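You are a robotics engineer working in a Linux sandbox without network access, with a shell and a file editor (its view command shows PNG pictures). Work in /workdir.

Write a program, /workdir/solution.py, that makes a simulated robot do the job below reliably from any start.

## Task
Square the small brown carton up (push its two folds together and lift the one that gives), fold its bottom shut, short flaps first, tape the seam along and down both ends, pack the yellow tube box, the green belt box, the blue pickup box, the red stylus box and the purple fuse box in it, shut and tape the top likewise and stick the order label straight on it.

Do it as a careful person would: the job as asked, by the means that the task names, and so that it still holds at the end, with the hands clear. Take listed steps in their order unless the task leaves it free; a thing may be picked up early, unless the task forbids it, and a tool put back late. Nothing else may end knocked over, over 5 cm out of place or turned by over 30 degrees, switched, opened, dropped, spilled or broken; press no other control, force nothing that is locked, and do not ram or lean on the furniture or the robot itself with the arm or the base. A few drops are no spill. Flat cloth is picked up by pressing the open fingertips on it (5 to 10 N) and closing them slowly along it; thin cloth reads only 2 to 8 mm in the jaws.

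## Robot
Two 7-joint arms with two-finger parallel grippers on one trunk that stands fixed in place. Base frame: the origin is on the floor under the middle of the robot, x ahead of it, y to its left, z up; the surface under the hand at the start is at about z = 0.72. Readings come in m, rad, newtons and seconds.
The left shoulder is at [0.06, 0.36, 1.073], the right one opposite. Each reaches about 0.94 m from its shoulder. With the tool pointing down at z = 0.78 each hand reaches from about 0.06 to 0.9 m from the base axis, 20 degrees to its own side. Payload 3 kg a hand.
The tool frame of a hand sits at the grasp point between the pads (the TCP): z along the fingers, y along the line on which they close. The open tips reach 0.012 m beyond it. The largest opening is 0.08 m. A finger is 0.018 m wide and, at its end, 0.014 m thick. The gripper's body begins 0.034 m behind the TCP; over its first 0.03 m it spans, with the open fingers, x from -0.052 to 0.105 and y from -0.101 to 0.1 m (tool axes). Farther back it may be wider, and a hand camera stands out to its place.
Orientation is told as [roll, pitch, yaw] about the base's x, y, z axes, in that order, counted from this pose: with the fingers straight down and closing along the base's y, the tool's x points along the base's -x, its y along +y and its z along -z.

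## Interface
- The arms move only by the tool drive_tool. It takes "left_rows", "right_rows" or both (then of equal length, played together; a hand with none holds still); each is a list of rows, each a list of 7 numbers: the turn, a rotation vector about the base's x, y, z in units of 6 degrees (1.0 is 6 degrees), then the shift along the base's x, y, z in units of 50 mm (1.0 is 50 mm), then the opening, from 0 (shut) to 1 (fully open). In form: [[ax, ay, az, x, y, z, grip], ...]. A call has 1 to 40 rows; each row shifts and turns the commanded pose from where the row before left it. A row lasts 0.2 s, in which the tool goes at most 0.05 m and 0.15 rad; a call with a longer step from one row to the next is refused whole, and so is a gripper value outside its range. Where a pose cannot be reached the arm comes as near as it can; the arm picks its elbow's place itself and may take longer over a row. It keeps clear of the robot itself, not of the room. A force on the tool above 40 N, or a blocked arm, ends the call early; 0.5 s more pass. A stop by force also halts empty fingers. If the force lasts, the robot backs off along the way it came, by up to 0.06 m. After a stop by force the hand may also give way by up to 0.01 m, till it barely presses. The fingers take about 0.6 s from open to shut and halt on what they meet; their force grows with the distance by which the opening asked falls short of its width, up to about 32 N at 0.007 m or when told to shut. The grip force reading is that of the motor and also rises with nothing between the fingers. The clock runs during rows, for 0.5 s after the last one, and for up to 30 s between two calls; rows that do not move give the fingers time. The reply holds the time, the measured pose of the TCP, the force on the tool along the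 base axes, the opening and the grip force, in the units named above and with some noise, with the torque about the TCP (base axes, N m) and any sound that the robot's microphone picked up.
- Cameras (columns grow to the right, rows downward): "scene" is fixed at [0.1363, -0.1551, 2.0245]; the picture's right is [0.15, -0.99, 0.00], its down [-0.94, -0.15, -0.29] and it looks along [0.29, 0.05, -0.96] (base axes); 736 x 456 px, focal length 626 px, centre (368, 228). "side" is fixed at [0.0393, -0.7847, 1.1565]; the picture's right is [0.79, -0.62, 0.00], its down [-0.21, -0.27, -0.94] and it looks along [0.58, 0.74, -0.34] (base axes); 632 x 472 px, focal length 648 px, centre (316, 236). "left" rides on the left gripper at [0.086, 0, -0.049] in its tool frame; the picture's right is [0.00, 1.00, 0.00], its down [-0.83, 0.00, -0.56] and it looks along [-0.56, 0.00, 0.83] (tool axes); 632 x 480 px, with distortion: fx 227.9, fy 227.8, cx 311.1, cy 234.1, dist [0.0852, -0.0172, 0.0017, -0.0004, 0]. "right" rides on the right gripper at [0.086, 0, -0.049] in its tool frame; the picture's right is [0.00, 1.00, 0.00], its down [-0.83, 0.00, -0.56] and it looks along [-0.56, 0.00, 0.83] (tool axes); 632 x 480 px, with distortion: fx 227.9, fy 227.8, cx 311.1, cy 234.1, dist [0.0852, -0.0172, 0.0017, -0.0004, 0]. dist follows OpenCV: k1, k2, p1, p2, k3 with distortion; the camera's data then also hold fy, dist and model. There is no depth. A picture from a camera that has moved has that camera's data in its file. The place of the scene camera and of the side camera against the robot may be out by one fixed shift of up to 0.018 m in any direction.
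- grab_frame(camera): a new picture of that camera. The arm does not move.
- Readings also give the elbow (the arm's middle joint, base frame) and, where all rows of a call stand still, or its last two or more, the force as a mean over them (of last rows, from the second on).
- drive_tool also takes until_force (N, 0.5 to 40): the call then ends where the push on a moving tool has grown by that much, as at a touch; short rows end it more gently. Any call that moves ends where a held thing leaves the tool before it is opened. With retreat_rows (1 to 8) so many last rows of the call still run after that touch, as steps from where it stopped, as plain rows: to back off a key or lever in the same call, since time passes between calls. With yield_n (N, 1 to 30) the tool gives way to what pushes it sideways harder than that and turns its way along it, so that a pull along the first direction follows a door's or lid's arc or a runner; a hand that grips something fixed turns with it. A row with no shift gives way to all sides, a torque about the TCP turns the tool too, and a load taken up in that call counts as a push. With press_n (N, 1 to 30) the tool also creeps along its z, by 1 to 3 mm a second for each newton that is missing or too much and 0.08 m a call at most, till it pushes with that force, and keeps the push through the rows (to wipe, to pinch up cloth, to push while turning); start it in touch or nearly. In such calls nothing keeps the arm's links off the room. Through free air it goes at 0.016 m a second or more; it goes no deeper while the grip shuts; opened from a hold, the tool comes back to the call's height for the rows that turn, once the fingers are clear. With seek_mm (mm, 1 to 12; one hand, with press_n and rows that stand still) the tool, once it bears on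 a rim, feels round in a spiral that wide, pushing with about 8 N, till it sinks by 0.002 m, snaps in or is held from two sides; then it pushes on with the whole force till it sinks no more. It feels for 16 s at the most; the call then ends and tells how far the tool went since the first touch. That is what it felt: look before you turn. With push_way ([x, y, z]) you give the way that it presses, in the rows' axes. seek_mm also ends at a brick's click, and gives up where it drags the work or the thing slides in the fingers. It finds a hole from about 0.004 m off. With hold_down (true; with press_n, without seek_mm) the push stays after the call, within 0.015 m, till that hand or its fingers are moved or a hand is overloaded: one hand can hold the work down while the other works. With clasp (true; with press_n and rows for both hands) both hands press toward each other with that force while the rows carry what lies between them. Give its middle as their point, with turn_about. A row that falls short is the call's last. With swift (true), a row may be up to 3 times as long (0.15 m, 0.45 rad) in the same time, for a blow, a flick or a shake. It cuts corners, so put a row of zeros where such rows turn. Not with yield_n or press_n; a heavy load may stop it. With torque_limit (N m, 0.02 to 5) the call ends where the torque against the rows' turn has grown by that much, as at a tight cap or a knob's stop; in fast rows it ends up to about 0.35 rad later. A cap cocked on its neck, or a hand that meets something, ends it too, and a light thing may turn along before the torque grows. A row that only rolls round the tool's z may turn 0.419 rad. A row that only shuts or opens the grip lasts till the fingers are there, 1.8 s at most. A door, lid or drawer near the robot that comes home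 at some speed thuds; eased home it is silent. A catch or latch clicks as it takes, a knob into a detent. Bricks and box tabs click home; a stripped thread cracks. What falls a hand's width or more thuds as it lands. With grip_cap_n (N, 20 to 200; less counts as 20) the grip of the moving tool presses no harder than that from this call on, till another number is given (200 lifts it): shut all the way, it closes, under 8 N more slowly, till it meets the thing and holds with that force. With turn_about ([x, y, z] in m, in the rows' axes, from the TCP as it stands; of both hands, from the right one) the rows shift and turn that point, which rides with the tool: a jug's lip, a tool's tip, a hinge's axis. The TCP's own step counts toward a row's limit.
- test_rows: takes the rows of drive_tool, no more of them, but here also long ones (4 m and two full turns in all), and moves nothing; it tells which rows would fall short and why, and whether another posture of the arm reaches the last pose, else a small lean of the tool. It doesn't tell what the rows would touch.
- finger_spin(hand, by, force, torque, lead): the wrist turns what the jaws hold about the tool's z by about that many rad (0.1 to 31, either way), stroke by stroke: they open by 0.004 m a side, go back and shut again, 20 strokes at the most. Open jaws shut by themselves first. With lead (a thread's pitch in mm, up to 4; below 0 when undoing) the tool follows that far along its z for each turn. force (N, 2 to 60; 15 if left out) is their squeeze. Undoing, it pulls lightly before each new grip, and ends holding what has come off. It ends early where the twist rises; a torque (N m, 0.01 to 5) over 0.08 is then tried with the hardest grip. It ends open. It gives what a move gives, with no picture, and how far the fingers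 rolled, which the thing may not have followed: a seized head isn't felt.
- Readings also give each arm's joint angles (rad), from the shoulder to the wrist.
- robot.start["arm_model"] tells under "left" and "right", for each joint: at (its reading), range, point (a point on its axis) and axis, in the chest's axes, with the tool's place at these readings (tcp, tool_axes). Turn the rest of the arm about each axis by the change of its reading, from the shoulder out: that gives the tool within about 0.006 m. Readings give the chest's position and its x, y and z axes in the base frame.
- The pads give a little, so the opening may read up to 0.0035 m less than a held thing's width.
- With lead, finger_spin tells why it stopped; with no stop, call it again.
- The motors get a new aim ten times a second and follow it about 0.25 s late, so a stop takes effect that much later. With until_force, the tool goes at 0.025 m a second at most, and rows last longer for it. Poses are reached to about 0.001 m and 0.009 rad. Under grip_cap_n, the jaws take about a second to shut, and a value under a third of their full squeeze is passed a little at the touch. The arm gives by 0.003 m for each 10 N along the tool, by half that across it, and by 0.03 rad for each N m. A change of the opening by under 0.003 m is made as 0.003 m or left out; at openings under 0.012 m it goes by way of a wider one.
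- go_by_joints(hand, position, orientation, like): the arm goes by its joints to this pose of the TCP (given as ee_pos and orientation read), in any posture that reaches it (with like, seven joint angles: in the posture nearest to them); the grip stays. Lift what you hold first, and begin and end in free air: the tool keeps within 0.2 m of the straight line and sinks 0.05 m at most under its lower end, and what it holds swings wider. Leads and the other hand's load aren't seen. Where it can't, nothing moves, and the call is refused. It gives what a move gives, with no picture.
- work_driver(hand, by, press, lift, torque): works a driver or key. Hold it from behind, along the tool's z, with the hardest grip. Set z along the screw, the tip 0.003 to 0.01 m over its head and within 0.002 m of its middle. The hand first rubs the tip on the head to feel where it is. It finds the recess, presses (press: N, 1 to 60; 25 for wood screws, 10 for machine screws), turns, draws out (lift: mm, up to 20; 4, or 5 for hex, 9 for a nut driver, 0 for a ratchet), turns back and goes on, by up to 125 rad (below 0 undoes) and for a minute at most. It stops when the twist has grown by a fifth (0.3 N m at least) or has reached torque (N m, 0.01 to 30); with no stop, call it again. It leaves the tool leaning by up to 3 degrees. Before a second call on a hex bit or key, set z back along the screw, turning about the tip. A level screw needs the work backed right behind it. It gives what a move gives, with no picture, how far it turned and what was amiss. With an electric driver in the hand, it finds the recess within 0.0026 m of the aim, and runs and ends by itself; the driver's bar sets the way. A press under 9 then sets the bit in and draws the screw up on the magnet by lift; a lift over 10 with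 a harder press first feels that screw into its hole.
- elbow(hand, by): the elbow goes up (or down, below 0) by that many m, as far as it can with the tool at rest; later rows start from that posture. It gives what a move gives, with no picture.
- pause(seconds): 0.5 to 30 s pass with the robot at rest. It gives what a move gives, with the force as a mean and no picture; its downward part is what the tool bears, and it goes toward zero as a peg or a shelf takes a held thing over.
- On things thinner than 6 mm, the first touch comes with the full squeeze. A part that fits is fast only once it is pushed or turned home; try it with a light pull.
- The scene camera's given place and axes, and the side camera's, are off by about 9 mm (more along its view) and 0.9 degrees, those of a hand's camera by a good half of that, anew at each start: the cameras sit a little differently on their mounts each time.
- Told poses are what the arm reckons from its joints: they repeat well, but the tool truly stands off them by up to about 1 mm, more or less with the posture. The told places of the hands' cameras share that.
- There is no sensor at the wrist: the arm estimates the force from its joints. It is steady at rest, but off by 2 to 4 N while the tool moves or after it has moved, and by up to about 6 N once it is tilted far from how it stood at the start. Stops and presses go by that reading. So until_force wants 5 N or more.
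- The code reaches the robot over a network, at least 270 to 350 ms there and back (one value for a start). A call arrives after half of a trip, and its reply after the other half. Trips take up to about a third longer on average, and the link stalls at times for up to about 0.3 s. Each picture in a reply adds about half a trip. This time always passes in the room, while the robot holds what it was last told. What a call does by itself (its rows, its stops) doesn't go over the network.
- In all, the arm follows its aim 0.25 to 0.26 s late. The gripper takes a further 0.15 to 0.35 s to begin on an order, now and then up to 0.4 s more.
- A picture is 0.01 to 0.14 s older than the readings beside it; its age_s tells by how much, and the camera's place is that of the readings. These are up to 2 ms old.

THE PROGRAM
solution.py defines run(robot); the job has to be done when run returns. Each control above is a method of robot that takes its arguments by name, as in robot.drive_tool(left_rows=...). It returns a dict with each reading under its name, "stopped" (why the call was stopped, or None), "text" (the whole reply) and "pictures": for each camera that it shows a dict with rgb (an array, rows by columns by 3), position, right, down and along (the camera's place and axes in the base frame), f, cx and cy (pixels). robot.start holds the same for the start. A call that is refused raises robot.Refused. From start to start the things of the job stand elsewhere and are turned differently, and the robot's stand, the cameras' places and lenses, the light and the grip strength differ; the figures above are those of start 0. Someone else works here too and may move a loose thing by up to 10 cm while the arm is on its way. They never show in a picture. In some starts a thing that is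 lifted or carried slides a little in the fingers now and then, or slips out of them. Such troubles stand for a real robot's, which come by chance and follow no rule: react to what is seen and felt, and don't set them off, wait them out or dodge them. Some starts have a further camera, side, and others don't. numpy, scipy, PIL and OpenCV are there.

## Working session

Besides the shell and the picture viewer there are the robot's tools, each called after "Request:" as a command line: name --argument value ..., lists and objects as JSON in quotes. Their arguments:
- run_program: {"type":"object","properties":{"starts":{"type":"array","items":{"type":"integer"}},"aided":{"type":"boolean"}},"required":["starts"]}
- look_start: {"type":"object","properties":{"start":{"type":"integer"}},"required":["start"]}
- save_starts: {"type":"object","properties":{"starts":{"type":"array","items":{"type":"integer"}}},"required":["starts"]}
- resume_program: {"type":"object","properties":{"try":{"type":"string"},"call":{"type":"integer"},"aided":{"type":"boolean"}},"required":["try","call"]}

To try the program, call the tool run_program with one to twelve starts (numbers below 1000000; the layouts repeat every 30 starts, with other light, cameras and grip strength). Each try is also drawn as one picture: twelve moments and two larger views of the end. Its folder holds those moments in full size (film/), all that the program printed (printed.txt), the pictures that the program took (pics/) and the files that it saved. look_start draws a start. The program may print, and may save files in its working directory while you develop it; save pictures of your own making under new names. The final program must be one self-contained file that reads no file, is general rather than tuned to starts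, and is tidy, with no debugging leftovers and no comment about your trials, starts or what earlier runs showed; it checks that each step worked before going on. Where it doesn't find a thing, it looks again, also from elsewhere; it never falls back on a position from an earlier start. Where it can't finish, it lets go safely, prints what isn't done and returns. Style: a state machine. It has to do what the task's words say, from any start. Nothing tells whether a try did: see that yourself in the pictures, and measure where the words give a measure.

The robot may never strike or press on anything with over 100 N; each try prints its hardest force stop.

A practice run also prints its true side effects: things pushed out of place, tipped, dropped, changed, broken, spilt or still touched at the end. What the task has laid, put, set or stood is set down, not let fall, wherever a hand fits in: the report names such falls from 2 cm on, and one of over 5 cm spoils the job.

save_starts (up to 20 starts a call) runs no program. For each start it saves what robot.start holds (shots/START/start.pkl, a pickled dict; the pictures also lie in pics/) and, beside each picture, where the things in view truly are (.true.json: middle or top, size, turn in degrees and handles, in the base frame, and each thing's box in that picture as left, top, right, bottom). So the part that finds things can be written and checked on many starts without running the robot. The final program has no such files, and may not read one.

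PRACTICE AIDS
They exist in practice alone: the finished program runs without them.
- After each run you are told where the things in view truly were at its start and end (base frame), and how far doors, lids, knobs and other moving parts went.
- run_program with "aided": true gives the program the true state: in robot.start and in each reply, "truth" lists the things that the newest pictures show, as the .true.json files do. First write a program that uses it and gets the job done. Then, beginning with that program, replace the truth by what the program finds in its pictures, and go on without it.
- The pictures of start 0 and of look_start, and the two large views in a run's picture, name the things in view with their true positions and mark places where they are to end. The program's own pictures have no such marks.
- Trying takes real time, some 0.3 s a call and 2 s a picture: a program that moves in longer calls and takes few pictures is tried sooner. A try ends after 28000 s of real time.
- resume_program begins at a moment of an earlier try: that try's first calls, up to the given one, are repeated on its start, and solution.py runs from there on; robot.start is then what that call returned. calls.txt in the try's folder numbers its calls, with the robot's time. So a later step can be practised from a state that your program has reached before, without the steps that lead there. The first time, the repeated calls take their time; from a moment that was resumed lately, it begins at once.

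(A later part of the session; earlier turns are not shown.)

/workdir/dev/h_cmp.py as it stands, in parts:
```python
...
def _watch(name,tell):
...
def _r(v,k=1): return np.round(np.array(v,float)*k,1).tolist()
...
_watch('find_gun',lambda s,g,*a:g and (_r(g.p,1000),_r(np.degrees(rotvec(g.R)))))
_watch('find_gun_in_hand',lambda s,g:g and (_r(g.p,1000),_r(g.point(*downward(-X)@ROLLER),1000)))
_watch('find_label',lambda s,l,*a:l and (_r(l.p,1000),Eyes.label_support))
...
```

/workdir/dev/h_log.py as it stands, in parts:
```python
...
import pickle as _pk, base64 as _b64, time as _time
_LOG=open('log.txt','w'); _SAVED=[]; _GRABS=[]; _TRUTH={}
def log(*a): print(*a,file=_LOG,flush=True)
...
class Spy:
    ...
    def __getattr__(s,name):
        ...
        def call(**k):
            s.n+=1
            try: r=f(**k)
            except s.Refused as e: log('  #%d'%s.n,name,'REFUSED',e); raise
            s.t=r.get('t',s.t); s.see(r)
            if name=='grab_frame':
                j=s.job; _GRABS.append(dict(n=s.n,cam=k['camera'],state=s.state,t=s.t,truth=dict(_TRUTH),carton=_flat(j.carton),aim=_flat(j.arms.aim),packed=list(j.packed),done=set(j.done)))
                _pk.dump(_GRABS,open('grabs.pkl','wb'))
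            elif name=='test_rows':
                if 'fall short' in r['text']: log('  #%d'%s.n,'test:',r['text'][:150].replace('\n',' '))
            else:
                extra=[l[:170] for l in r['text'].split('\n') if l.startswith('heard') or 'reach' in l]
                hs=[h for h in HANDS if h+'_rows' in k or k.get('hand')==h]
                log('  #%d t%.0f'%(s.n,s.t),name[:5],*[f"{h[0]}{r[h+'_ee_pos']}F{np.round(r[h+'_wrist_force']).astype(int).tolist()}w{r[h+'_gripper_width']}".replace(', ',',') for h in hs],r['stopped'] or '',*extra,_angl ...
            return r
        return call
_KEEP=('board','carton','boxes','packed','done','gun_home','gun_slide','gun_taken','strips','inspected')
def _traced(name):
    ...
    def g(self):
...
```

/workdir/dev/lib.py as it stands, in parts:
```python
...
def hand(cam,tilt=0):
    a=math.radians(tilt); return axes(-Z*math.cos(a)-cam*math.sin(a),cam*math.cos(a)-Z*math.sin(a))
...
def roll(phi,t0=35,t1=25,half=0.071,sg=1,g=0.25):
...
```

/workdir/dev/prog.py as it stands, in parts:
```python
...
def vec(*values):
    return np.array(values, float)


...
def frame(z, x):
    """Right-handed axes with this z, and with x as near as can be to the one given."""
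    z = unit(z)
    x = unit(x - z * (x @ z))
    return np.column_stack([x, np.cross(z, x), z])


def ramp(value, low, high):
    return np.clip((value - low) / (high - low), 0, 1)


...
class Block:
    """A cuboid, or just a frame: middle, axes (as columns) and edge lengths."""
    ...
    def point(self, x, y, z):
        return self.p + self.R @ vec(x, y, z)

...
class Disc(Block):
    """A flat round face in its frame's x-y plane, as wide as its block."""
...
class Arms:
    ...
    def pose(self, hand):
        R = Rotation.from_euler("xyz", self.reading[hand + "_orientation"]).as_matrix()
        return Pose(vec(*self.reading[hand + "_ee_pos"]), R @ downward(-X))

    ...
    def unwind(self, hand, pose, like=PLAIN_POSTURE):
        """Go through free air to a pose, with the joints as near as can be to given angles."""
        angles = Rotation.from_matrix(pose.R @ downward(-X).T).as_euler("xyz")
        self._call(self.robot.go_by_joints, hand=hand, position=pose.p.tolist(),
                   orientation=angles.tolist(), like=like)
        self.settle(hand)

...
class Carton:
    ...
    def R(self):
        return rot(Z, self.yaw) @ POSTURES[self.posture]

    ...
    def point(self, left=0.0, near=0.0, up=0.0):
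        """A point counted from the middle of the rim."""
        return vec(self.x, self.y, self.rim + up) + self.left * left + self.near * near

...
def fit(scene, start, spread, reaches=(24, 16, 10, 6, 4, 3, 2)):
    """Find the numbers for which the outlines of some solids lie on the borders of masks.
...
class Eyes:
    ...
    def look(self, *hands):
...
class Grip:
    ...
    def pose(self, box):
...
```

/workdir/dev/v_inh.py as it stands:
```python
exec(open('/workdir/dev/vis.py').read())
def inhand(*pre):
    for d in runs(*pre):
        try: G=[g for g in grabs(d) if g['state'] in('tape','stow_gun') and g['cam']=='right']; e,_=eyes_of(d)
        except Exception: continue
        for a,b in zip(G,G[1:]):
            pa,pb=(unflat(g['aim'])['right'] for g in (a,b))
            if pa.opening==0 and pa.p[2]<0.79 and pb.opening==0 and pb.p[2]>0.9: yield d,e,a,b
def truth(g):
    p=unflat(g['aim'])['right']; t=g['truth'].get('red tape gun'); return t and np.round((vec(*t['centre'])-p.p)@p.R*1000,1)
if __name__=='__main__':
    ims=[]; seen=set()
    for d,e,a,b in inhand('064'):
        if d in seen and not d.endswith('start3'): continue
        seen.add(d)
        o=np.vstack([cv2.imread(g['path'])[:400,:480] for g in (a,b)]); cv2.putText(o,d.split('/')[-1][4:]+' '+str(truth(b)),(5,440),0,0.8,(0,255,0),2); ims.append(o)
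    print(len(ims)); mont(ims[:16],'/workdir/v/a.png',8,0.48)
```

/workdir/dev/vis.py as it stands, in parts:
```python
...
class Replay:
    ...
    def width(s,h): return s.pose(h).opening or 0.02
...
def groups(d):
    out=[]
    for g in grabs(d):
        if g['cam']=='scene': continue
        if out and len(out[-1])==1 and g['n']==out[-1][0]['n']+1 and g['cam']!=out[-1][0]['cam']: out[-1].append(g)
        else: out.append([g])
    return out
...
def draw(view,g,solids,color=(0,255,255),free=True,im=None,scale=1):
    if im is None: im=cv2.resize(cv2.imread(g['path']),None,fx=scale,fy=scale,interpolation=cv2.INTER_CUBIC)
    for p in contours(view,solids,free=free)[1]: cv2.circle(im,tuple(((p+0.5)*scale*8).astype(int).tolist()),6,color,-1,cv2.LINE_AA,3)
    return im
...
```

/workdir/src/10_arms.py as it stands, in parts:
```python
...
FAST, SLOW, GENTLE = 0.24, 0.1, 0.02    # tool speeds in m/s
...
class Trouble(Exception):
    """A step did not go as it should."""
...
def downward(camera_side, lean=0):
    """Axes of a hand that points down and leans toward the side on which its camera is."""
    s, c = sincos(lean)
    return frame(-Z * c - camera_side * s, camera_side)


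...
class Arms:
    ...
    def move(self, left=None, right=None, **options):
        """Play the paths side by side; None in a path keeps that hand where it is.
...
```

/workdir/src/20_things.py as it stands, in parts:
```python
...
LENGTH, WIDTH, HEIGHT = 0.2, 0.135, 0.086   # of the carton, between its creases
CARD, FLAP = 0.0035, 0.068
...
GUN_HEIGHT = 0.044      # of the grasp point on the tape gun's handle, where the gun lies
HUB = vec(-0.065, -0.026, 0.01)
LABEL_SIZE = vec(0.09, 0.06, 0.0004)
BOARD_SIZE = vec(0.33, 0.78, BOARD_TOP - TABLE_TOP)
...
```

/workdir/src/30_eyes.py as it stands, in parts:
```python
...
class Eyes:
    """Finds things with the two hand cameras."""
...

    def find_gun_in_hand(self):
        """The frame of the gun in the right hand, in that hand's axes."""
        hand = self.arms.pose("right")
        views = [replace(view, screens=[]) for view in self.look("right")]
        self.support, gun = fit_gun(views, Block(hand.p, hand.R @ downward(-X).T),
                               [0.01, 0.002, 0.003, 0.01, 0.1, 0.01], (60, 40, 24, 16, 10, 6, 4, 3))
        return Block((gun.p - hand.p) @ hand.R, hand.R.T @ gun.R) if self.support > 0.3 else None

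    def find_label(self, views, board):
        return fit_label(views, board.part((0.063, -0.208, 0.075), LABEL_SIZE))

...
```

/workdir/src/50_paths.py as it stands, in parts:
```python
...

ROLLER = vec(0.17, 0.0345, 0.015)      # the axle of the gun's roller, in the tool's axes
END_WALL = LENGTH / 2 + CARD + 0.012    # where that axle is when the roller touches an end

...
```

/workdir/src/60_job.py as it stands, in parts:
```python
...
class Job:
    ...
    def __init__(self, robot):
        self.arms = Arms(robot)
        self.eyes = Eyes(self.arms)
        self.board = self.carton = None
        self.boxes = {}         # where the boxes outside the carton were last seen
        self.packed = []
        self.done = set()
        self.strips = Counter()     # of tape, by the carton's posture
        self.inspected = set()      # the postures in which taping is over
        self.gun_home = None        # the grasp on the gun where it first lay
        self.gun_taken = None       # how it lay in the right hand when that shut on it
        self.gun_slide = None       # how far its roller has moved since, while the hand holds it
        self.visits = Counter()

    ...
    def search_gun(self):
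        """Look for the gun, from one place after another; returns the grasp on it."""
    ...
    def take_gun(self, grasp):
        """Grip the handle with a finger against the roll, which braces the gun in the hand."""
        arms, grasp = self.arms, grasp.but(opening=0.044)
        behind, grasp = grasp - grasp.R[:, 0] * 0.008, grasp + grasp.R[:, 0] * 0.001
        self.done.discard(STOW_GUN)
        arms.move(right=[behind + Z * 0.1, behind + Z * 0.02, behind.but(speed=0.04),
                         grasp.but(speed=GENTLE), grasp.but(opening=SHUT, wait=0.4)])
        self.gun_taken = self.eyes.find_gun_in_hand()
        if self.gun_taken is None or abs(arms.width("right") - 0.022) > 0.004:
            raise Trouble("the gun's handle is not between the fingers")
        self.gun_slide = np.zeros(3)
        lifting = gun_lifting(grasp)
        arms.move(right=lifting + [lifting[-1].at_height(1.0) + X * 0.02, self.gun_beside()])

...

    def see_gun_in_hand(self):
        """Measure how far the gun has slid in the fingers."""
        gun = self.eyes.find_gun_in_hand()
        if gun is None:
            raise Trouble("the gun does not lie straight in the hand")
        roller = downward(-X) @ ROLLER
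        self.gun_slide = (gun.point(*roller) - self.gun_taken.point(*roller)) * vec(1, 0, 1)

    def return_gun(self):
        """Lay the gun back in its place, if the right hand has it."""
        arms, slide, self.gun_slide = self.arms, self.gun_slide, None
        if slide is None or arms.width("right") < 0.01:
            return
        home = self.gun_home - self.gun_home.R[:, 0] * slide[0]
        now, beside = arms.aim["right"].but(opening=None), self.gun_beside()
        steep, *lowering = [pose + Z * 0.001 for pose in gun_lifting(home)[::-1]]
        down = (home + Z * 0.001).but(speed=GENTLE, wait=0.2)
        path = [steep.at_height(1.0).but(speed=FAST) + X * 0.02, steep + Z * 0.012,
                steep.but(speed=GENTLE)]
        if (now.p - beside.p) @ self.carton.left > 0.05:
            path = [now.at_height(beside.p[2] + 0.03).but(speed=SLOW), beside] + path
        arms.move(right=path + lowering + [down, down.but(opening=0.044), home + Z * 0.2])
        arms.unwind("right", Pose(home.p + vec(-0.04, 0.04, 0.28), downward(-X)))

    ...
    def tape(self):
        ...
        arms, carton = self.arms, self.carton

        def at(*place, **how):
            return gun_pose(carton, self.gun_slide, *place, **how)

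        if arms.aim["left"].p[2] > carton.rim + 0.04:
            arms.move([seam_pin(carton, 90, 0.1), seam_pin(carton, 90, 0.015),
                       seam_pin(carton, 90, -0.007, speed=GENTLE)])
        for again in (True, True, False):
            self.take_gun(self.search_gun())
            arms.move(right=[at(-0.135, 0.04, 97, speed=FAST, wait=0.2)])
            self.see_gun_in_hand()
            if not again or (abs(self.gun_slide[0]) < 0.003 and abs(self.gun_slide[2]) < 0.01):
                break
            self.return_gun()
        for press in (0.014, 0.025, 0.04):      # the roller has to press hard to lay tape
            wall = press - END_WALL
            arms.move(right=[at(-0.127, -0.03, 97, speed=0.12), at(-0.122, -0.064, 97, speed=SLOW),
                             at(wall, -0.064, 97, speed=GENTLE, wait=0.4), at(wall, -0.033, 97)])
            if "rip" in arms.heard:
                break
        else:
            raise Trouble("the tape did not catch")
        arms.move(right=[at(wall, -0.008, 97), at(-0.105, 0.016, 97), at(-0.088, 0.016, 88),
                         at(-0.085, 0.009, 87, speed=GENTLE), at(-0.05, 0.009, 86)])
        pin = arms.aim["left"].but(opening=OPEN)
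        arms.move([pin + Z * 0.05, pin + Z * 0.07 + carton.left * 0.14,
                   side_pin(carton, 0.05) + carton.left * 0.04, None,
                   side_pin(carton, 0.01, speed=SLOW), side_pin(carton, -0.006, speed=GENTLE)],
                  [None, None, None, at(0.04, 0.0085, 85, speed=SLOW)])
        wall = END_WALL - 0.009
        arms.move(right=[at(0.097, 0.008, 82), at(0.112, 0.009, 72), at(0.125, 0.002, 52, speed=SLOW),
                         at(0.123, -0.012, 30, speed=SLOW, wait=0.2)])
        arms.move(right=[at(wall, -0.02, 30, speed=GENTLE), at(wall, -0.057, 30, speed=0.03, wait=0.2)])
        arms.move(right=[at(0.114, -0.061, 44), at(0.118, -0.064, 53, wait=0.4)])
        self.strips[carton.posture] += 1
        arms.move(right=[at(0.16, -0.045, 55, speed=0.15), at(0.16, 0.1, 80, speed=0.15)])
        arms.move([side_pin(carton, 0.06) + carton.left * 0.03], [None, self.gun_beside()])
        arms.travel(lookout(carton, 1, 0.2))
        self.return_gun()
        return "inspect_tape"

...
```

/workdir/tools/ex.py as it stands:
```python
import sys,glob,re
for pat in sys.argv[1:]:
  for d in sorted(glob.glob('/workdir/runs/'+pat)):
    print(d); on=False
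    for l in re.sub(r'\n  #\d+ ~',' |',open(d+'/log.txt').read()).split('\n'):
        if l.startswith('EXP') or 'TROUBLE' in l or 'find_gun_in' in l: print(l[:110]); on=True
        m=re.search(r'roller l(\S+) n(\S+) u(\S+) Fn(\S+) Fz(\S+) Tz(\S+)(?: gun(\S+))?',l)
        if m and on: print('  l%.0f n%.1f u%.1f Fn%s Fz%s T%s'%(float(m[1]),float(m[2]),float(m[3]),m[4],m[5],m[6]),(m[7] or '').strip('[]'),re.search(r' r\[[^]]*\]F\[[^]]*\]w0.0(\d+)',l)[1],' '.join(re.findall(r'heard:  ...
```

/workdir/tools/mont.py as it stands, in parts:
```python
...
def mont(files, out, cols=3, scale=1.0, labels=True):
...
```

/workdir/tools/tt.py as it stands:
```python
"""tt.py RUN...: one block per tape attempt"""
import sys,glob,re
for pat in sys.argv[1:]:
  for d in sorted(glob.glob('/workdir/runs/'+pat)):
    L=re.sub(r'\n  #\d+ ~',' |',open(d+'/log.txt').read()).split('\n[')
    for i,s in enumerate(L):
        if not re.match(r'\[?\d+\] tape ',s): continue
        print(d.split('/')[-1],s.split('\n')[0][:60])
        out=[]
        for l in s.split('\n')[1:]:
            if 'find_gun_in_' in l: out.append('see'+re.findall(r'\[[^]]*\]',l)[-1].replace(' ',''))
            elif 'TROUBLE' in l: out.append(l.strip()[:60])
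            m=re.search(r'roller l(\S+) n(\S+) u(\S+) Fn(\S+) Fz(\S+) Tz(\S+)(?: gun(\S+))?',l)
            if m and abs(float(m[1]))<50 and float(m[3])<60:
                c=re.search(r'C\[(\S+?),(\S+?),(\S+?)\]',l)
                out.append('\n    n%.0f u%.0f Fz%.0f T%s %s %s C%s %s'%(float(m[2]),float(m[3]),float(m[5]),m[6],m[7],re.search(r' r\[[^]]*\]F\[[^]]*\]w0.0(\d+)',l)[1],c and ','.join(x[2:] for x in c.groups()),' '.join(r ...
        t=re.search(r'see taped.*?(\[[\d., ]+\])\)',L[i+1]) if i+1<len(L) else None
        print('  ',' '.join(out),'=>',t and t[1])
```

View /workdir/v/a.png

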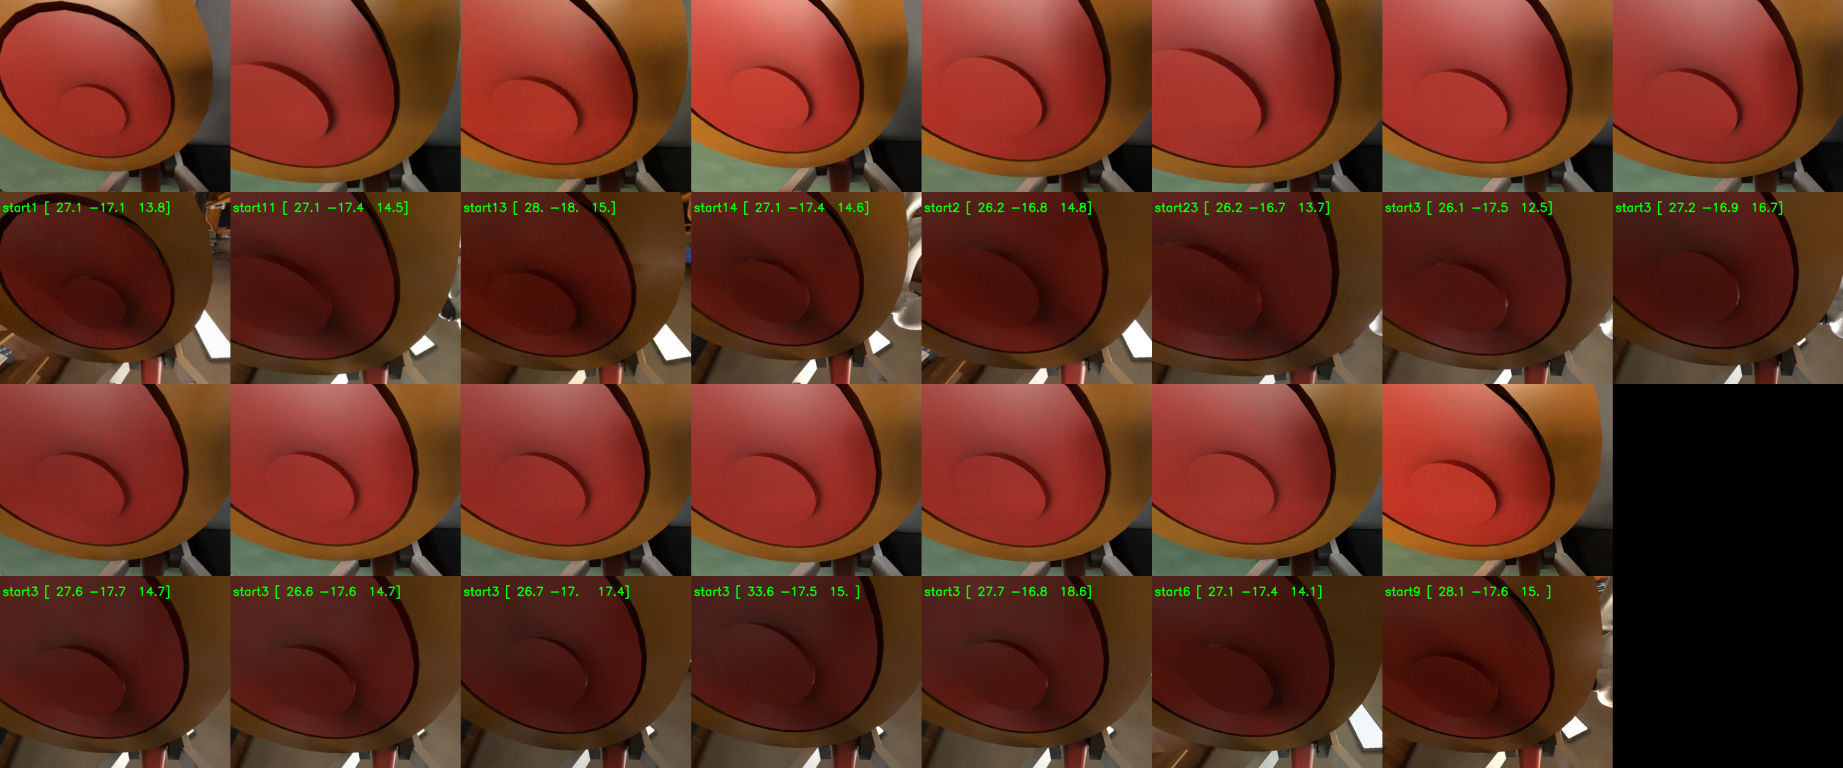

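```bash
cd /workdir && export OMP_NUM_THREADS=1 && cp -r src src_064 && cat > /tmp/g.py <<'EOF'
__name__='x'; exec(open('/workdir/dev/v_inh.py').read())
def meas(e,g,rad=0.0381,z=-0.012):
    v=replace(look(e,[g])[0],screens=[]); P=pic(g['path']); hand=e.arms.pose('right')
    # hand pose from the camera's own data
    Rc=frame(vec(*P['along']),vec(*P['right'])); C=frame(vec(-0.56,0,0.83),Y); R=Rc@C.T; hand=Block(vec(*P['position'])-R@vec(0.086,0,-0.049),R)
    def scene(n): return [(v,-v.light,[Disc(hand.point(*n),hand.R,vec(2*rad,2*rad,0))])]
    n,s=fit(scene,[0.065,-0.026,z],[0.01,0.002,0.004],(60,40,24,16,10,6,4,3))
    return n*1000,s,v,scene(n)[0][2]
ims=[]
for d,e,a,b in inhand('064','065'):
    (na,sa,va,A),(nb,sb,vb,B)=meas(e,a),meas(e,b)
    print(d.split('/')[-1],np.round(na,1),'%.2f %.2f'%(sa,sb),np.round(nb-na,1),truth(b))
    if len(ims)<0: ims+=[draw(va,a,A),draw(vb,b,B)]
EOF
python /tmp/g.py
```

```text
064_start1 [ 63.1 -27.1  -9. ] 1.00 1.00 [ 0.1 -0.1  0. ] [ 27.1 -17.1  13.8]
064_start1 [ 63.1 -27.   -9.1] 1.00 0.99 [-0.  -0.2  0.1] [ 27.9 -19.3  14. ]
064_start1 [ 62.9 -27.   -9.3] 0.98 0.99 [ 0.2 -0.2  0.3] [ 27.6 -17.4  15.2]
064_start1 [ 62.9 -27.   -9.7] 1.00 1.00 [ 0.3 -0.2  0.1] [ 27.5 -18.   14.3]
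064_start1 [ 63.2 -27.   -9.2] 1.00 1.00 [ 0.1 -0.3  0.5] [ 27.5 -18.6  15. ]
064_start11 [ 63.9 -26.7  -8.6] 1.00 1.00 [-0.   0.  -0.1] [ 27.1 -17.4  14.5]
064_start11 [ 64.4 -26.8  -9.2] 1.00 1.00 [-0.  -0.1 -0.3] [ 27.5 -18.1  13.1]
064_start13 [ 64.7 -27.3 -10.6] 1.00 1.00 [-0.2 -0.6  0.1] [ 28. -18.  15.]
064_start13 [ 64.2 -26.8  -9.6] 1.00 1.00 [ 0.  -1.1 -0.1] [ 27.  -18.4  14.2]
064_start13 [ 64.5 -27.5 -10.2] 1.00 0.98 [-0.1 -0.4  0. ] [ 28.  -18.5  14.2]
064_start13 [ 64.3 -27.   -9.6] 1.00 0.98 [ 0.  -0.9 -0.2] [ 26.7 -17.   15. ]
064_start13 [ 64.3 -27.5 -10.2] 1.00 1.00 [ 0.1 -0.5 -0.2] [ 26.6 -17.6  11.9]
064_start14 [ 63.6 -26.8  -8.2] 1.00 1.00 [-0.2 -0.2 -0.4] [ 27.1 -17.4  14.6]
064_start14 [ 63.9 -26.8  -8.9] 1.00 0.91 [ 6.1 -0.2 -1. ] [ 35.4 -19.4  13.6]
064_start14 [ 63.6 -26.8  -8.9] 1.00 0.99 [-0.2 -0.1 -0.2] [ 28.6 -17.7  14.2]
064_start2 [ 63.5 -26.8  -9.6] 1.00 1.00 [ 0.1 -1.   0. ] [ 26.2 -16.8  14.8]
064_start2 [ 63.6 -27.3  -9.2] 1.00 1.00 [ 0.1 -0.3 -0.5] [ 27.2 -17.   14.8]
064_start2 [ 63.6 -27.1  -9. ] 1.00 1.00 [-0.1 -0.7  0.2] [ 25.6 -17.6  14.6]
064_start2 [ 63.6 -27.1 -10. ] 1.00 1.00 [ 0.1 -0.6 -0.1] [ 27.7 -16.8  14.6]
064_start23 [ 64.2 -25.8  -9.9] 1.00 1.00 [-0.4 -0.7 -0.2] [ 26.2 -16.7  13.7]
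064_start23 [ 64.  -26.3  -9.4] 1.00 1.00 [-0.3 -0.3 -0.2] [ 27.5 -18.4  14.4]
064_start3 [ 63.9 -26.8  -8.7] 1.00 1.00 [ 0.2 -0.5 -0.2] [ 26.1 -17.5  12.5]
064_start3 [ 64.3 -27.   -9.1] 1.00 0.83 [ 1.8 -1.1  3.2] [ 27.2 -16.9  16.7]
064_start3 [ 64.2 -27.2  -8.3] 1.00 1.00 [-0.1  0.  -0.3] [ 27.6 -17.7  14.7]
064_start3 [ 64.  -27.3  -8. ] 1.00 1.00 [ 0.  -0.  -0.5] [ 26.6 -17.6  14.7]
064_start3 [ 64.1 -27.   -8.3] 1.00 0.84 [ 1.2 -1.   2.3] [ 26.7 -17.   17.4]
064_start3 [ 64.  -26.8  -9. ] 1.00 1.00 [ 5.9 -0.5  0.9] [ 33.6 -17.5  15. ]
064_start3 [ 64.1 -27.1  -8.9] 1.00 1.00 [ 0.9 -0.1  3.1] [ 27.7 -16.8  18.6]
064_start6 [ 63.2 -27.  -10.2] 1.00 1.00 [-0.  -0.5 -0.1] [ 27.1 -17.4  14.1]
064_start6 [ 63.3 -27.3  -9.6] 1.00 1.00 [-0.4 -0.2  0.3] [ 27.2 -16.4  15.1]
064_start6 [ 63.3 -27.3 -10.4] 1.00 1.00 [-0.3 -0.1 -0.3] [ 27.  -18.4  15.1]
064_start6 [ 63.3 -27.4  -9.8] 1.00 1.00 [-0.2 -0.1 -0.4] [ 27.5 -18.2  14. ]
064_start6 [ 63.1 -27.3 -10.2] 1.00 1.00 [ 0.1 -0.2 -0.2] [ 26.6 -17.1  14. ]
064_start6 [ 63.1 -27.1  -9.8] 1.00 1.00 [-0.  -0.5 -0.2] [ 27.6 -17.2  15. ]
064_start6 [ 63.1 -27.3 -10.2] 1.00 1.00 [-0.  -0.2 -0.2] [ 27.5 -18.3  14.5]
064_start6 [ 63.2 -27.1 -10.3] 1.00 1.00 [-0.1 -0.4 -0.3] [ 27.6 -17.3  13.6]
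064_start6 [ 63.1 -27.4 -10.3] 1.00 1.00 [ 0.1 -0.2 -0.2] [ 27.6 -17.3  14.6]
064_start9 [ 62.6 -27.  -10.1] 1.00 1.00 [-0.1 -0.2 -0.2] [ 28.1 -17.6  15. ]
064_start9 [ 63.3 -27.1 -10.3] 1.00 0.98 [-0.7 -0.1 -0.1] [ 29.1 -17.4  14.1]
064_start9 [ 64.4 -27.  -10.4] 1.00 1.00 [-0.2 -0.1 -0.1] [ 29.  -18.7  14.6]
064_start9 [ 63.1 -27.2  -9.4] 1.00 1.00 [-0.2 -0.1 -0.5] [ 28.3 -15.9  15.2]
064_start9 [ 64.6 -27.1 -10.7] 1.00 0.99 [-0.3 -0.1 -0.1] [ 30.2 -16.6  13.9]
064_start9 [ 63.6 -26.9  -9.6] 1.00 0.98 [-0.7 -0.3  0. ] [ 28.1 -17.2  15.7]
064_start9 [ 63.1 -26.9  -9.8] 1.00 0.99 [-0.5 -0.2 -0.4] [ 27.6 -17.4  15.3]
064_start9 [ 64.  -27.1  -9.7] 1.00 1.00 [-0.3 -0.1 -0.4] [ 29.6 -17.6  15.3]
064_start9 [ 63.2 -27.3  -9.2] 1.00 1.00 [-0.1 -0.  -0.4] [ 27.5 -18.7  15.9]
065_start1 [ 62.9 -26.3  -8.5] 1.00 1.00 [ 0.3 -1.  -0.1] [ 28.2 -16.4  14.5]
065_start6 [ 63.4 -27.3 -10.7] 1.00 1.00 [-0.  -0.2 -0.1] [ 27.2 -16.8  14.3]
```

```bash
cd /workdir && python - <<'EOF'
import re
def sub(f,a,b,n=1):
    s=open(f).read(); assert s.count(a)>=1,(f,a); assert n!=1 or s.count(a)==1,(f,a,s.count(a)); open(f,'w').write(s.replace(a,b))
def between(f,a,b,new):
    s=open(f).read(); i=s.index(a); j=s.index(b,i); open(f,'w').write(s[:i]+new+s[j:])
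open('dev/ed.py','w').write('''def sub(f,a,b,n=1):
    f='/workdir/'+f; s=open(f).read(); assert s.count(a)>=1,(f,a); assert n!=1 or s.count(a)==1,(f,a,s.count(a)); open(f,'w').write(s.replace(a,b))
def between(f,a,b,new):
    f='/workdir/'+f; s=open(f).read(); i=s.index(a); j=s.index(b,i) if b else len(s); open(f,'w').write(s[:i]+new+s[j:])
E,J,P,A,T,G='src/30_eyes.py','src/60_job.py','src/50_paths.py','src/10_arms.py','src/20_things.py','src/40_grasps.py'
''')
E,J,P,A,T='src/30_eyes.py','src/60_job.py','src/50_paths.py','src/10_arms.py','src/20_things.py'
between(E,'    def find_gun_in_hand','    def find_label','''    def find_gun_slide(self):
        """How far the gun has slid in the right hand, told by the inner edge of its roll."""
        hand = self.arms.pose("right")
        view = replace(self.look("right")[0], screens=[])

        def scene(slide):
            core = Disc(hand.p + hand.R @ (ROLL_CORE + slide), hand.R, vec(0.0762, 0.0762, 0))
            return [(view, -view.light, [core])]

        slide, self.support = fit(scene, np.zeros(3), [0.01, 0.002, 0.004], (60, 40, 24, 16, 10, 6, 4, 3))
        return slide * vec(1, 0, 1) if self.support > 0.5 else None

''')
sub(T,'HUB = vec(-0.065, -0.026, 0.01)\n','''HUB = vec(-0.065, -0.026, 0.01)             # in the gun's own axes, from the grasp point
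ROLL_CORE = vec(0.0637, -0.027, -0.0095)    # in the tool's axes while the right hand holds the gun
ROLLER = vec(0.17, 0.0345, 0.015)           # the middle of its axle, likewise
''')
sub(P,'''ROLLER = vec(0.17, 0.0345, 0.015)      # the axle of the gun's roller, in the tool's axes
END_WALL = LENGTH / 2 + CARD + 0.012    # where that axle is when the roller touches an end''','''END_WALL = LENGTH / 2 + CARD + 0.012    # where the roller's axle is when it touches an end''')
sub(J,'''        self.gun_taken = None       # how it lay in the right hand when that shut on it
        self.gun_slide = None       # how far its roller has moved since, while the hand holds it
''','''        self.gun_slide = None       # how far it has slid in the right hand, while that holds it
''')
sub(J,'''        self.gun_taken = self.eyes.find_gun_in_hand()
        if self.gun_taken is None or abs(arms.width("right") - 0.022) > 0.004:''','''        if abs(arms.width("right") - 0.022) > 0.004:''')
between(J,'    def see_gun_in_hand','    def return_gun','')
between(J,'        for again in (True, True, False):','        pin = arms.aim["left"].but','''        for leeway in (0.003, 0.003, 0.01):
            self.take_gun(self.search_gun())
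            arms.move(right=[at(-0.135, 0.04, 97, speed=FAST, wait=0.2)])
            slide = self.eyes.find_gun_slide()
            if slide is not None:
                self.gun_slide = slide
                if slide[0] < leeway and abs(slide[2]) < 2 * leeway:
                    break
            self.return_gun()
        else:
            raise Trouble("the gun keeps sliding in the hand")
        for press in (0.014, 0.02, 0.03):       # the roller has to press hard to lay tape
            wall = press - END_WALL
            arms.move(right=[at(-0.127, -0.03, 97, speed=0.12), at(-0.122, -0.064, 97, speed=SLOW),
                             at(wall, -0.064, 97, speed=GENTLE, wait=0.4), at(wall, -0.015, 97)])
            if "rip" in arms.heard:
                break
            arms.move(right=[at(-0.127, -0.015, 97)])
        else:
            raise Trouble("the tape did not catch")
        arms.move(right=[at(wall, -0.008, 97), at(-0.105, 0.016, 97), at(-0.088, 0.016, 88),
                         at(-0.085, 0.008, 87, speed=GENTLE), at(-0.05, 0.008, 86)])
''')
between(J,'                  [None, None, None, at(0.04, 0.0085','        self.strips[','''                  [None, None, None, at(0.04, 0.008, 85, speed=SLOW)])
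        wall, slope = END_WALL - 0.009, SLOPE
        arms.move(right=[at(0.097, 0.008, 82), at(0.112, 0.009, 72), at(0.124, 0.006, 52, speed=SLOW),
                         at(0.122, -0.003, slope, speed=SLOW, wait=0.2)])
        arms.move(right=[at(wall, -0.004, slope, speed=GENTLE), at(wall, -0.05, slope, speed=0.03)])
        arms.move(right=[at(0.114, -0.058, 44), at(0.119, -0.064, 55, wait=0.2)])
        for near in (0.116, 0.113, 0.11):       # till the blade meets the wall
            if "snap" not in arms.heard:
                arms.move(right=[at(near, -0.064, 55, speed=GENTLE, wait=0.2)])
''')
sub('dev/h_cmp.py',"_watch('find_gun_in_hand',lambda s,g:g and (_r(g.p,1000),_r(g.point(*downward(-X)@ROLLER),1000)))","_watch('find_gun_slide',lambda s,g:None if g is None else _r(g,1000))")
sub('dev/h_log.py',"'gun_taken',","")
sub('dev/h_log.py',"                hs=[h for h","                _JOINTS.write('%d %s %s %s\\n'%(s.n,s.state,np.round(r['left_joint angles'],2).tolist(),np.round(r['right_joint angles'],2).tolist())); _JOINTS.flush()\n                hs=[h for h")
sub('dev/h_log.py',"_LOG=open('log.txt','w');","_LOG=open('log.txt','w'); _JOINTS=open('joints.txt','w');")
sub('tools/tt.py',"'find_gun_in_'","'find_gun_sli'"); sub('tools/ex.py',"'find_gun_in'","'find_gun_sl'")
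open('dev/h_opt.py','w').write("\nSTOP_AT=('tip_over',None); MAX_TROUBLES=4; SLOPE=30\n")
EOF
./build.sh dev/h_log.py dev/h_cmp.py dev/h_opt.py
export OMP_NUM_THREADS=1; cat > /tmp/g.py <<'EOF'
exec(open('/workdir/dev/vis.py').read())
d='/workdir/runs/064_start9'; G=groups(d); e=Eyes(Replay()); ims=[]
for gs in G[:3]:
    V=look(e,gs)
    print([ (np.median(v.warm),np.median(v.yellow)) for v in V], V[0].lens[0,0],V[1].lens[0,0])
    ims+=[cv2.imread(g['path']) for g in gs]+[cv2.cvtColor((ramp(-v.warm,0.07,0.13)*(v.yellow>0.1)*255).astype(np.uint8),cv2.COLOR_GRAY2BGR) for v in V]
mont(ims[:8],'/workdir/v/a.png',4,0.6)
EOF
python /tmp/g.py
```

```text
[(np.float32(0.14995122), np.float32(0.29882717)), (np.float32(0.14968657), np.float32(0.3161025))] 227.9 227.9
[(np.float32(0.1407566), np.float32(0.29581547)), (np.float32(0.12591839), np.float32(0.3086548))] 227.9 227.9
[(np.float32(0.12553668), np.float32(0.29189897)), (np.float32(0.12274361), np.float32(0.30543756))] 227.9 227.9
```

View /workdir/v/a.png

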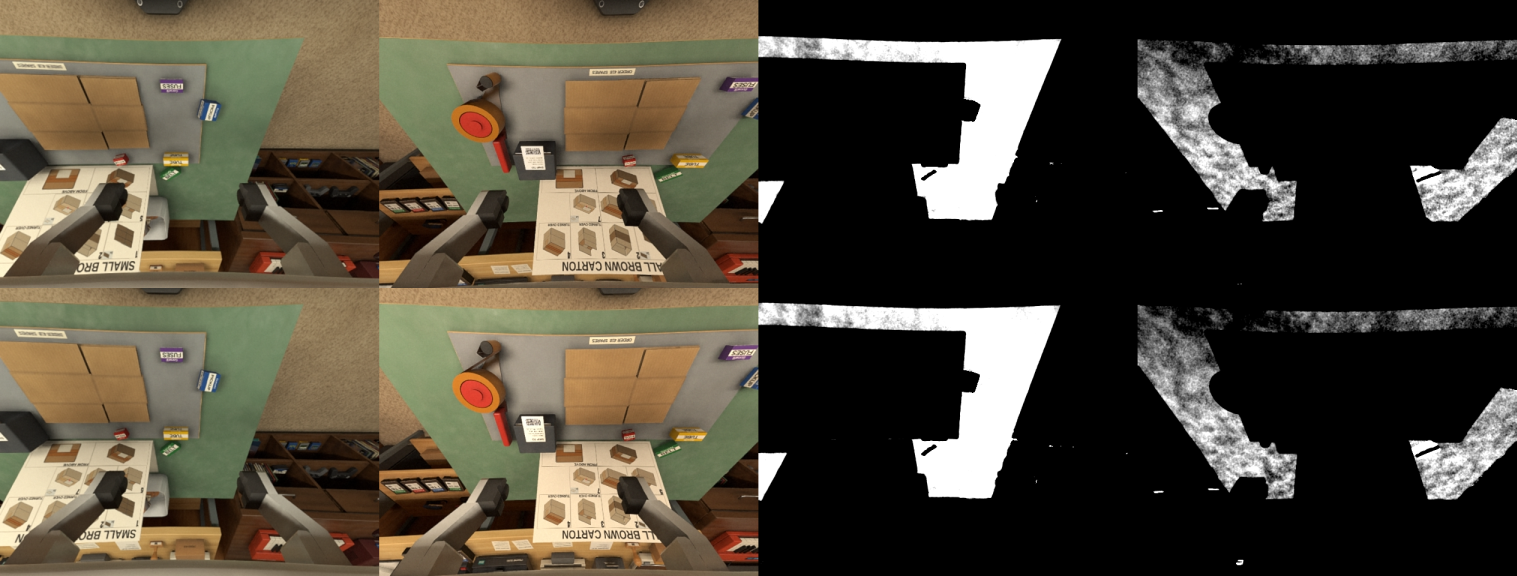

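Request:
run_program --starts '[1,13]' --aided true

```text
start 1: the program ran to its end; ended at 371 s after 114 calls; force stops 0; side effects: none; picture: runs/066_start1/film.png
truly, at the start (base frame, m): small brown carton middle [0.635, 0.118, 0.732], turned -90.0 degrees; yellow tube box middle [0.857, 0.286, 0.742], turned 63.0 degrees; small brown carton inside top [0.598, 0.117, 0.801], turned -90.0 degrees; green belt box middle [0.705, 0.305, 0.741], turned -90.0 degrees; blue pickup box middle [0.538, 0.398, 0.745], turned 97.0 degrees; red stylus box middle [0.62, 0.27, 0.743], turned -90.0 degrees; purple fuse box middle [0.562, 0.3, 0.741], turned -116.0 degrees; order label middle [0.723, -0.208, 0.805], turned -90.0 degrees; small brown carton back bottom flap middle [0.557, -0.017, 0.74], turned to 0.0 degrees (shut 90.0, open 0.0); small brown carton right bottom flap middle [0.561, -0.05, 0.734], turned to -0.0 degrees (shut 90.0, open 0.0); small brown carton back wall middle [0.635, -0.017, 0.74], turned to 178.0 degrees (shut 90.0, open 0.0); small brown carton front bottom flap middle [0.557, 0.118, 0.732], turned to 0.0 degrees (shut 90.0, open 0.0); small brown carton left bottom flap middle [0.561, 0.15, 0.738], turned to 0.0 degrees (shut 90.0, open 0.0); packing job board middle [0.66, 0.0, 0.725], turned -90.0 degrees; small brown carton back top flap middle [0.713, -0.017, 0.74], turned to 0.0 degrees (shut 90.0, open 0.0); small brown carton left wall middle [0.635, 0.15, 0.738], turned to 2.0 degrees (shut 90.0, open 0.0)
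truly, at the end (base frame, m): small brown carton middle [0.59, -0.038, 0.841], turned -4.0 degrees; yellow tube box middle [0.858, 0.287, 0.742], turned 65.0 degrees; small brown carton inside top [0.595, 0.031, 0.879], turned -4.0 degrees; green belt box middle [0.705, 0.305, 0.741], turned -90.0 degrees; blue pickup box middle [0.538, 0.4, 0.744], turned 94.0 degrees; red stylus box middle [0.62, 0.27, 0.743], turned -90.0 degrees; purple fuse box middle [0.562, 0.3, 0.741], turned -116.0 degrees; order label middle [0.723, -0.208, 0.805], turned -90.0 degrees; red tape gun middle [0.654, -0.334, 0.759], turned -180.0 degrees; small brown carton back bottom flap middle [0.604, 0.066, 0.884], turned to 90.2 degrees (shut 90.0, open 0.0); label feeder middle [0.761, -0.208, 0.767], turned -90.0 degrees; small brown carton back wall middle [0.606, 0.1, 0.841], turned to 92.8 degrees (shut 90.0, open 0.0); small brown carton left bottom flap middle [0.531, 0.034, 0.881], turned to 90.0 degrees (shut 90.0, open 0.0); small brown carton right bottom flap middle [0.666, 0.028, 0.881], turned to 90.0 degrees (shut 90.0, open 0.0); small brown carton front bottom flap middle [0.593, -0.003, 0.884], turned to 90.3 degrees (shut 90.0, open 0.0); small brown carton left wall middle [0.497, 0.038, 0.841], turned to 87.2 degrees (shut 90.0, open 0.0)
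truly, parts that move: small brown carton back bottom flap turns from 90 (shut) to 0 (open) degrees: 0 at the start, -1.5 to 90.3 on the way, 90.2 at the end; small brown carton right bottom flap turns from 90 (shut) to 0 (open) degrees: -0 at the start, -0 to 90.1 on the way, 90 at the end; small brown carton back wall turns from 90 (shut) to 0 (open) degrees: 178 at the start, 55.2 to 178 on the way, 92.8 at the end; small brown carton front bottom flap turns from 90 (shut) to 0 (open) degrees: 0 at the start, 0 to 90.4 on the way, 90.3 at the end; small brown carton left bottom flap turns from 90 (shut) to 0 (open) degrees: 0 at the start, 0 to 90 on the way, 90 at the end; small brown carton back top flap turns from 90 (shut) to 0 (open) degrees: 0 at the start, 0 to 11.9 on the way, 11.9 at the end; small brown carton left wall turns from 90 (shut) to 0 (open) degrees: 2 at the start, 2 to 124.8 on the way, 87.2 at the end; small brown carton left top flap turns from 90 (shut) to 0 (open) degrees: 0 at the start, 0 to 0 on the way, -0 at the end
In 'tape': the tape did not catch
The tape is not complete; laying another strip.

start 13: the program ran to its end; ended at 269 s after 91 calls; force stops 0; side effects: none; picture: runs/066_start13/film.png
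truly, at the start (base frame, m): small brown carton middle [0.585, 0.018, 0.732], turned -90.0 degrees; yellow tube box middle [0.735, 0.205, 0.747], turned -90.0 degrees; small brown carton inside top [0.548, 0.017, 0.801], turned -90.0 degrees; green belt box middle [0.655, 0.205, 0.741], turned -90.0 degrees; blue pickup box middle [0.433, 0.165, 0.745], turned 136.0 degrees; red stylus box middle [0.815, 0.149, 0.733], turned -68.0 degrees; purple fuse box middle [0.512, 0.171, 0.741], turned -99.0 degrees; order label middle [0.673, -0.308, 0.805], turned -90.0 degrees; label feeder middle [0.711, -0.308, 0.767], turned -90.0 degrees; small brown carton back top flap middle [0.663, -0.117, 0.74], turned to 0.0 degrees (shut 90.0, open 0.0); small brown carton back wall middle [0.585, -0.117, 0.74], turned to 178.0 degrees (shut 90.0, open 0.0); packing job board middle [0.61, -0.1, 0.725], turned -90.0 degrees; small brown carton right bottom flap middle [0.511, -0.15, 0.734], turned to -0.0 degrees (shut 90.0, open 0.0); small brown carton back bottom flap middle [0.507, -0.117, 0.74], turned to 0.0 degrees (shut 90.0, open 0.0); carton leaflet middle [0.883, -0.1, 0.853], turned -90.0 degrees; red tape gun middle [0.611, -0.435, 0.759], turned 180.0 degrees
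truly, at the end (base frame, m): small brown carton middle [0.557, -0.084, 0.841], turned 10.0 degrees; yellow tube box middle [0.735, 0.205, 0.747], turned -90.0 degrees; small brown carton inside top [0.546, -0.015, 0.879], turned 10.0 degrees; green belt box middle [0.655, 0.205, 0.741], turned -90.0 degrees; blue pickup box middle [0.511, 0.36, 0.737], turned 90.0 degrees; red stylus box middle [0.691, 0.359, 0.733], turned -90.0 degrees; purple fuse box middle [0.512, 0.171, 0.741], turned -99.0 degrees; order label middle [0.673, -0.308, 0.805], turned -90.0 degrees; red tape gun middle [0.609, -0.437, 0.759], turned 180.0 degrees; small brown carton back bottom flap middle [0.546, 0.02, 0.884], turned to 90.3 degrees (shut 90.0, open 0.0); label feeder middle [0.711, -0.308, 0.767], turned -90.0 degrees; small brown carton back wall middle [0.541, 0.054, 0.841], turned to 92.8 degrees (shut 90.0, open 0.0); small brown carton right bottom flap middle [0.615, -0.002, 0.881], turned to 90.0 degrees (shut 90.0, open 0.0); small brown carton left bottom flap middle [0.483, -0.027, 0.881], turned to 90.0 degrees (shut 90.0, open 0.0); small brown carton front bottom flap middle [0.551, -0.05, 0.884], turned to 90.3 degrees (shut 90.0, open 0.0); small brown carton right wall middle [0.649, 0.002, 0.841], turned to 87.2 degrees (shut 90.0, open 0.0)
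truly, parts that move: small brown carton back top flap turns from 90 (shut) to 0 (open) degrees: 0 at the start, 0 to 1.3 on the way, 1.3 at the end; small brown carton back wall turns from 90 (shut) to 0 (open) degrees: 178 at the start, 62.9 to 178 on the way, 92.8 at the end; small brown carton right bottom flap turns from 90 (shut) to 0 (open) degrees: -0 at the start, -0 to 90.5 on the way, 90 at the end; small brown carton back bottom flap turns from 90 (shut) to 0 (open) degrees: 0 at the start, -1.5 to 90.3 on the way, 90.3 at the end; small brown carton left bottom flap turns from 90 (shut) to 0 (open) degrees: 0 at the start, 0 to 90.6 on the way, 90 at the end; small brown carton front bottom flap turns from 90 (shut) to 0 (open) degrees: 0 at the start, 0 to 90.4 on the way, 90.3 at the end; small brown carton left wall turns from 90 (shut) to 0 (open) degrees: 2 at the start, 2 to 117.1 on the way, 87.2 at the end; small brown carton left top flap turns from 90 (shut) to 0 (open) degrees: 0 at the start, 0 to 0 on the way, 0 at the end
```

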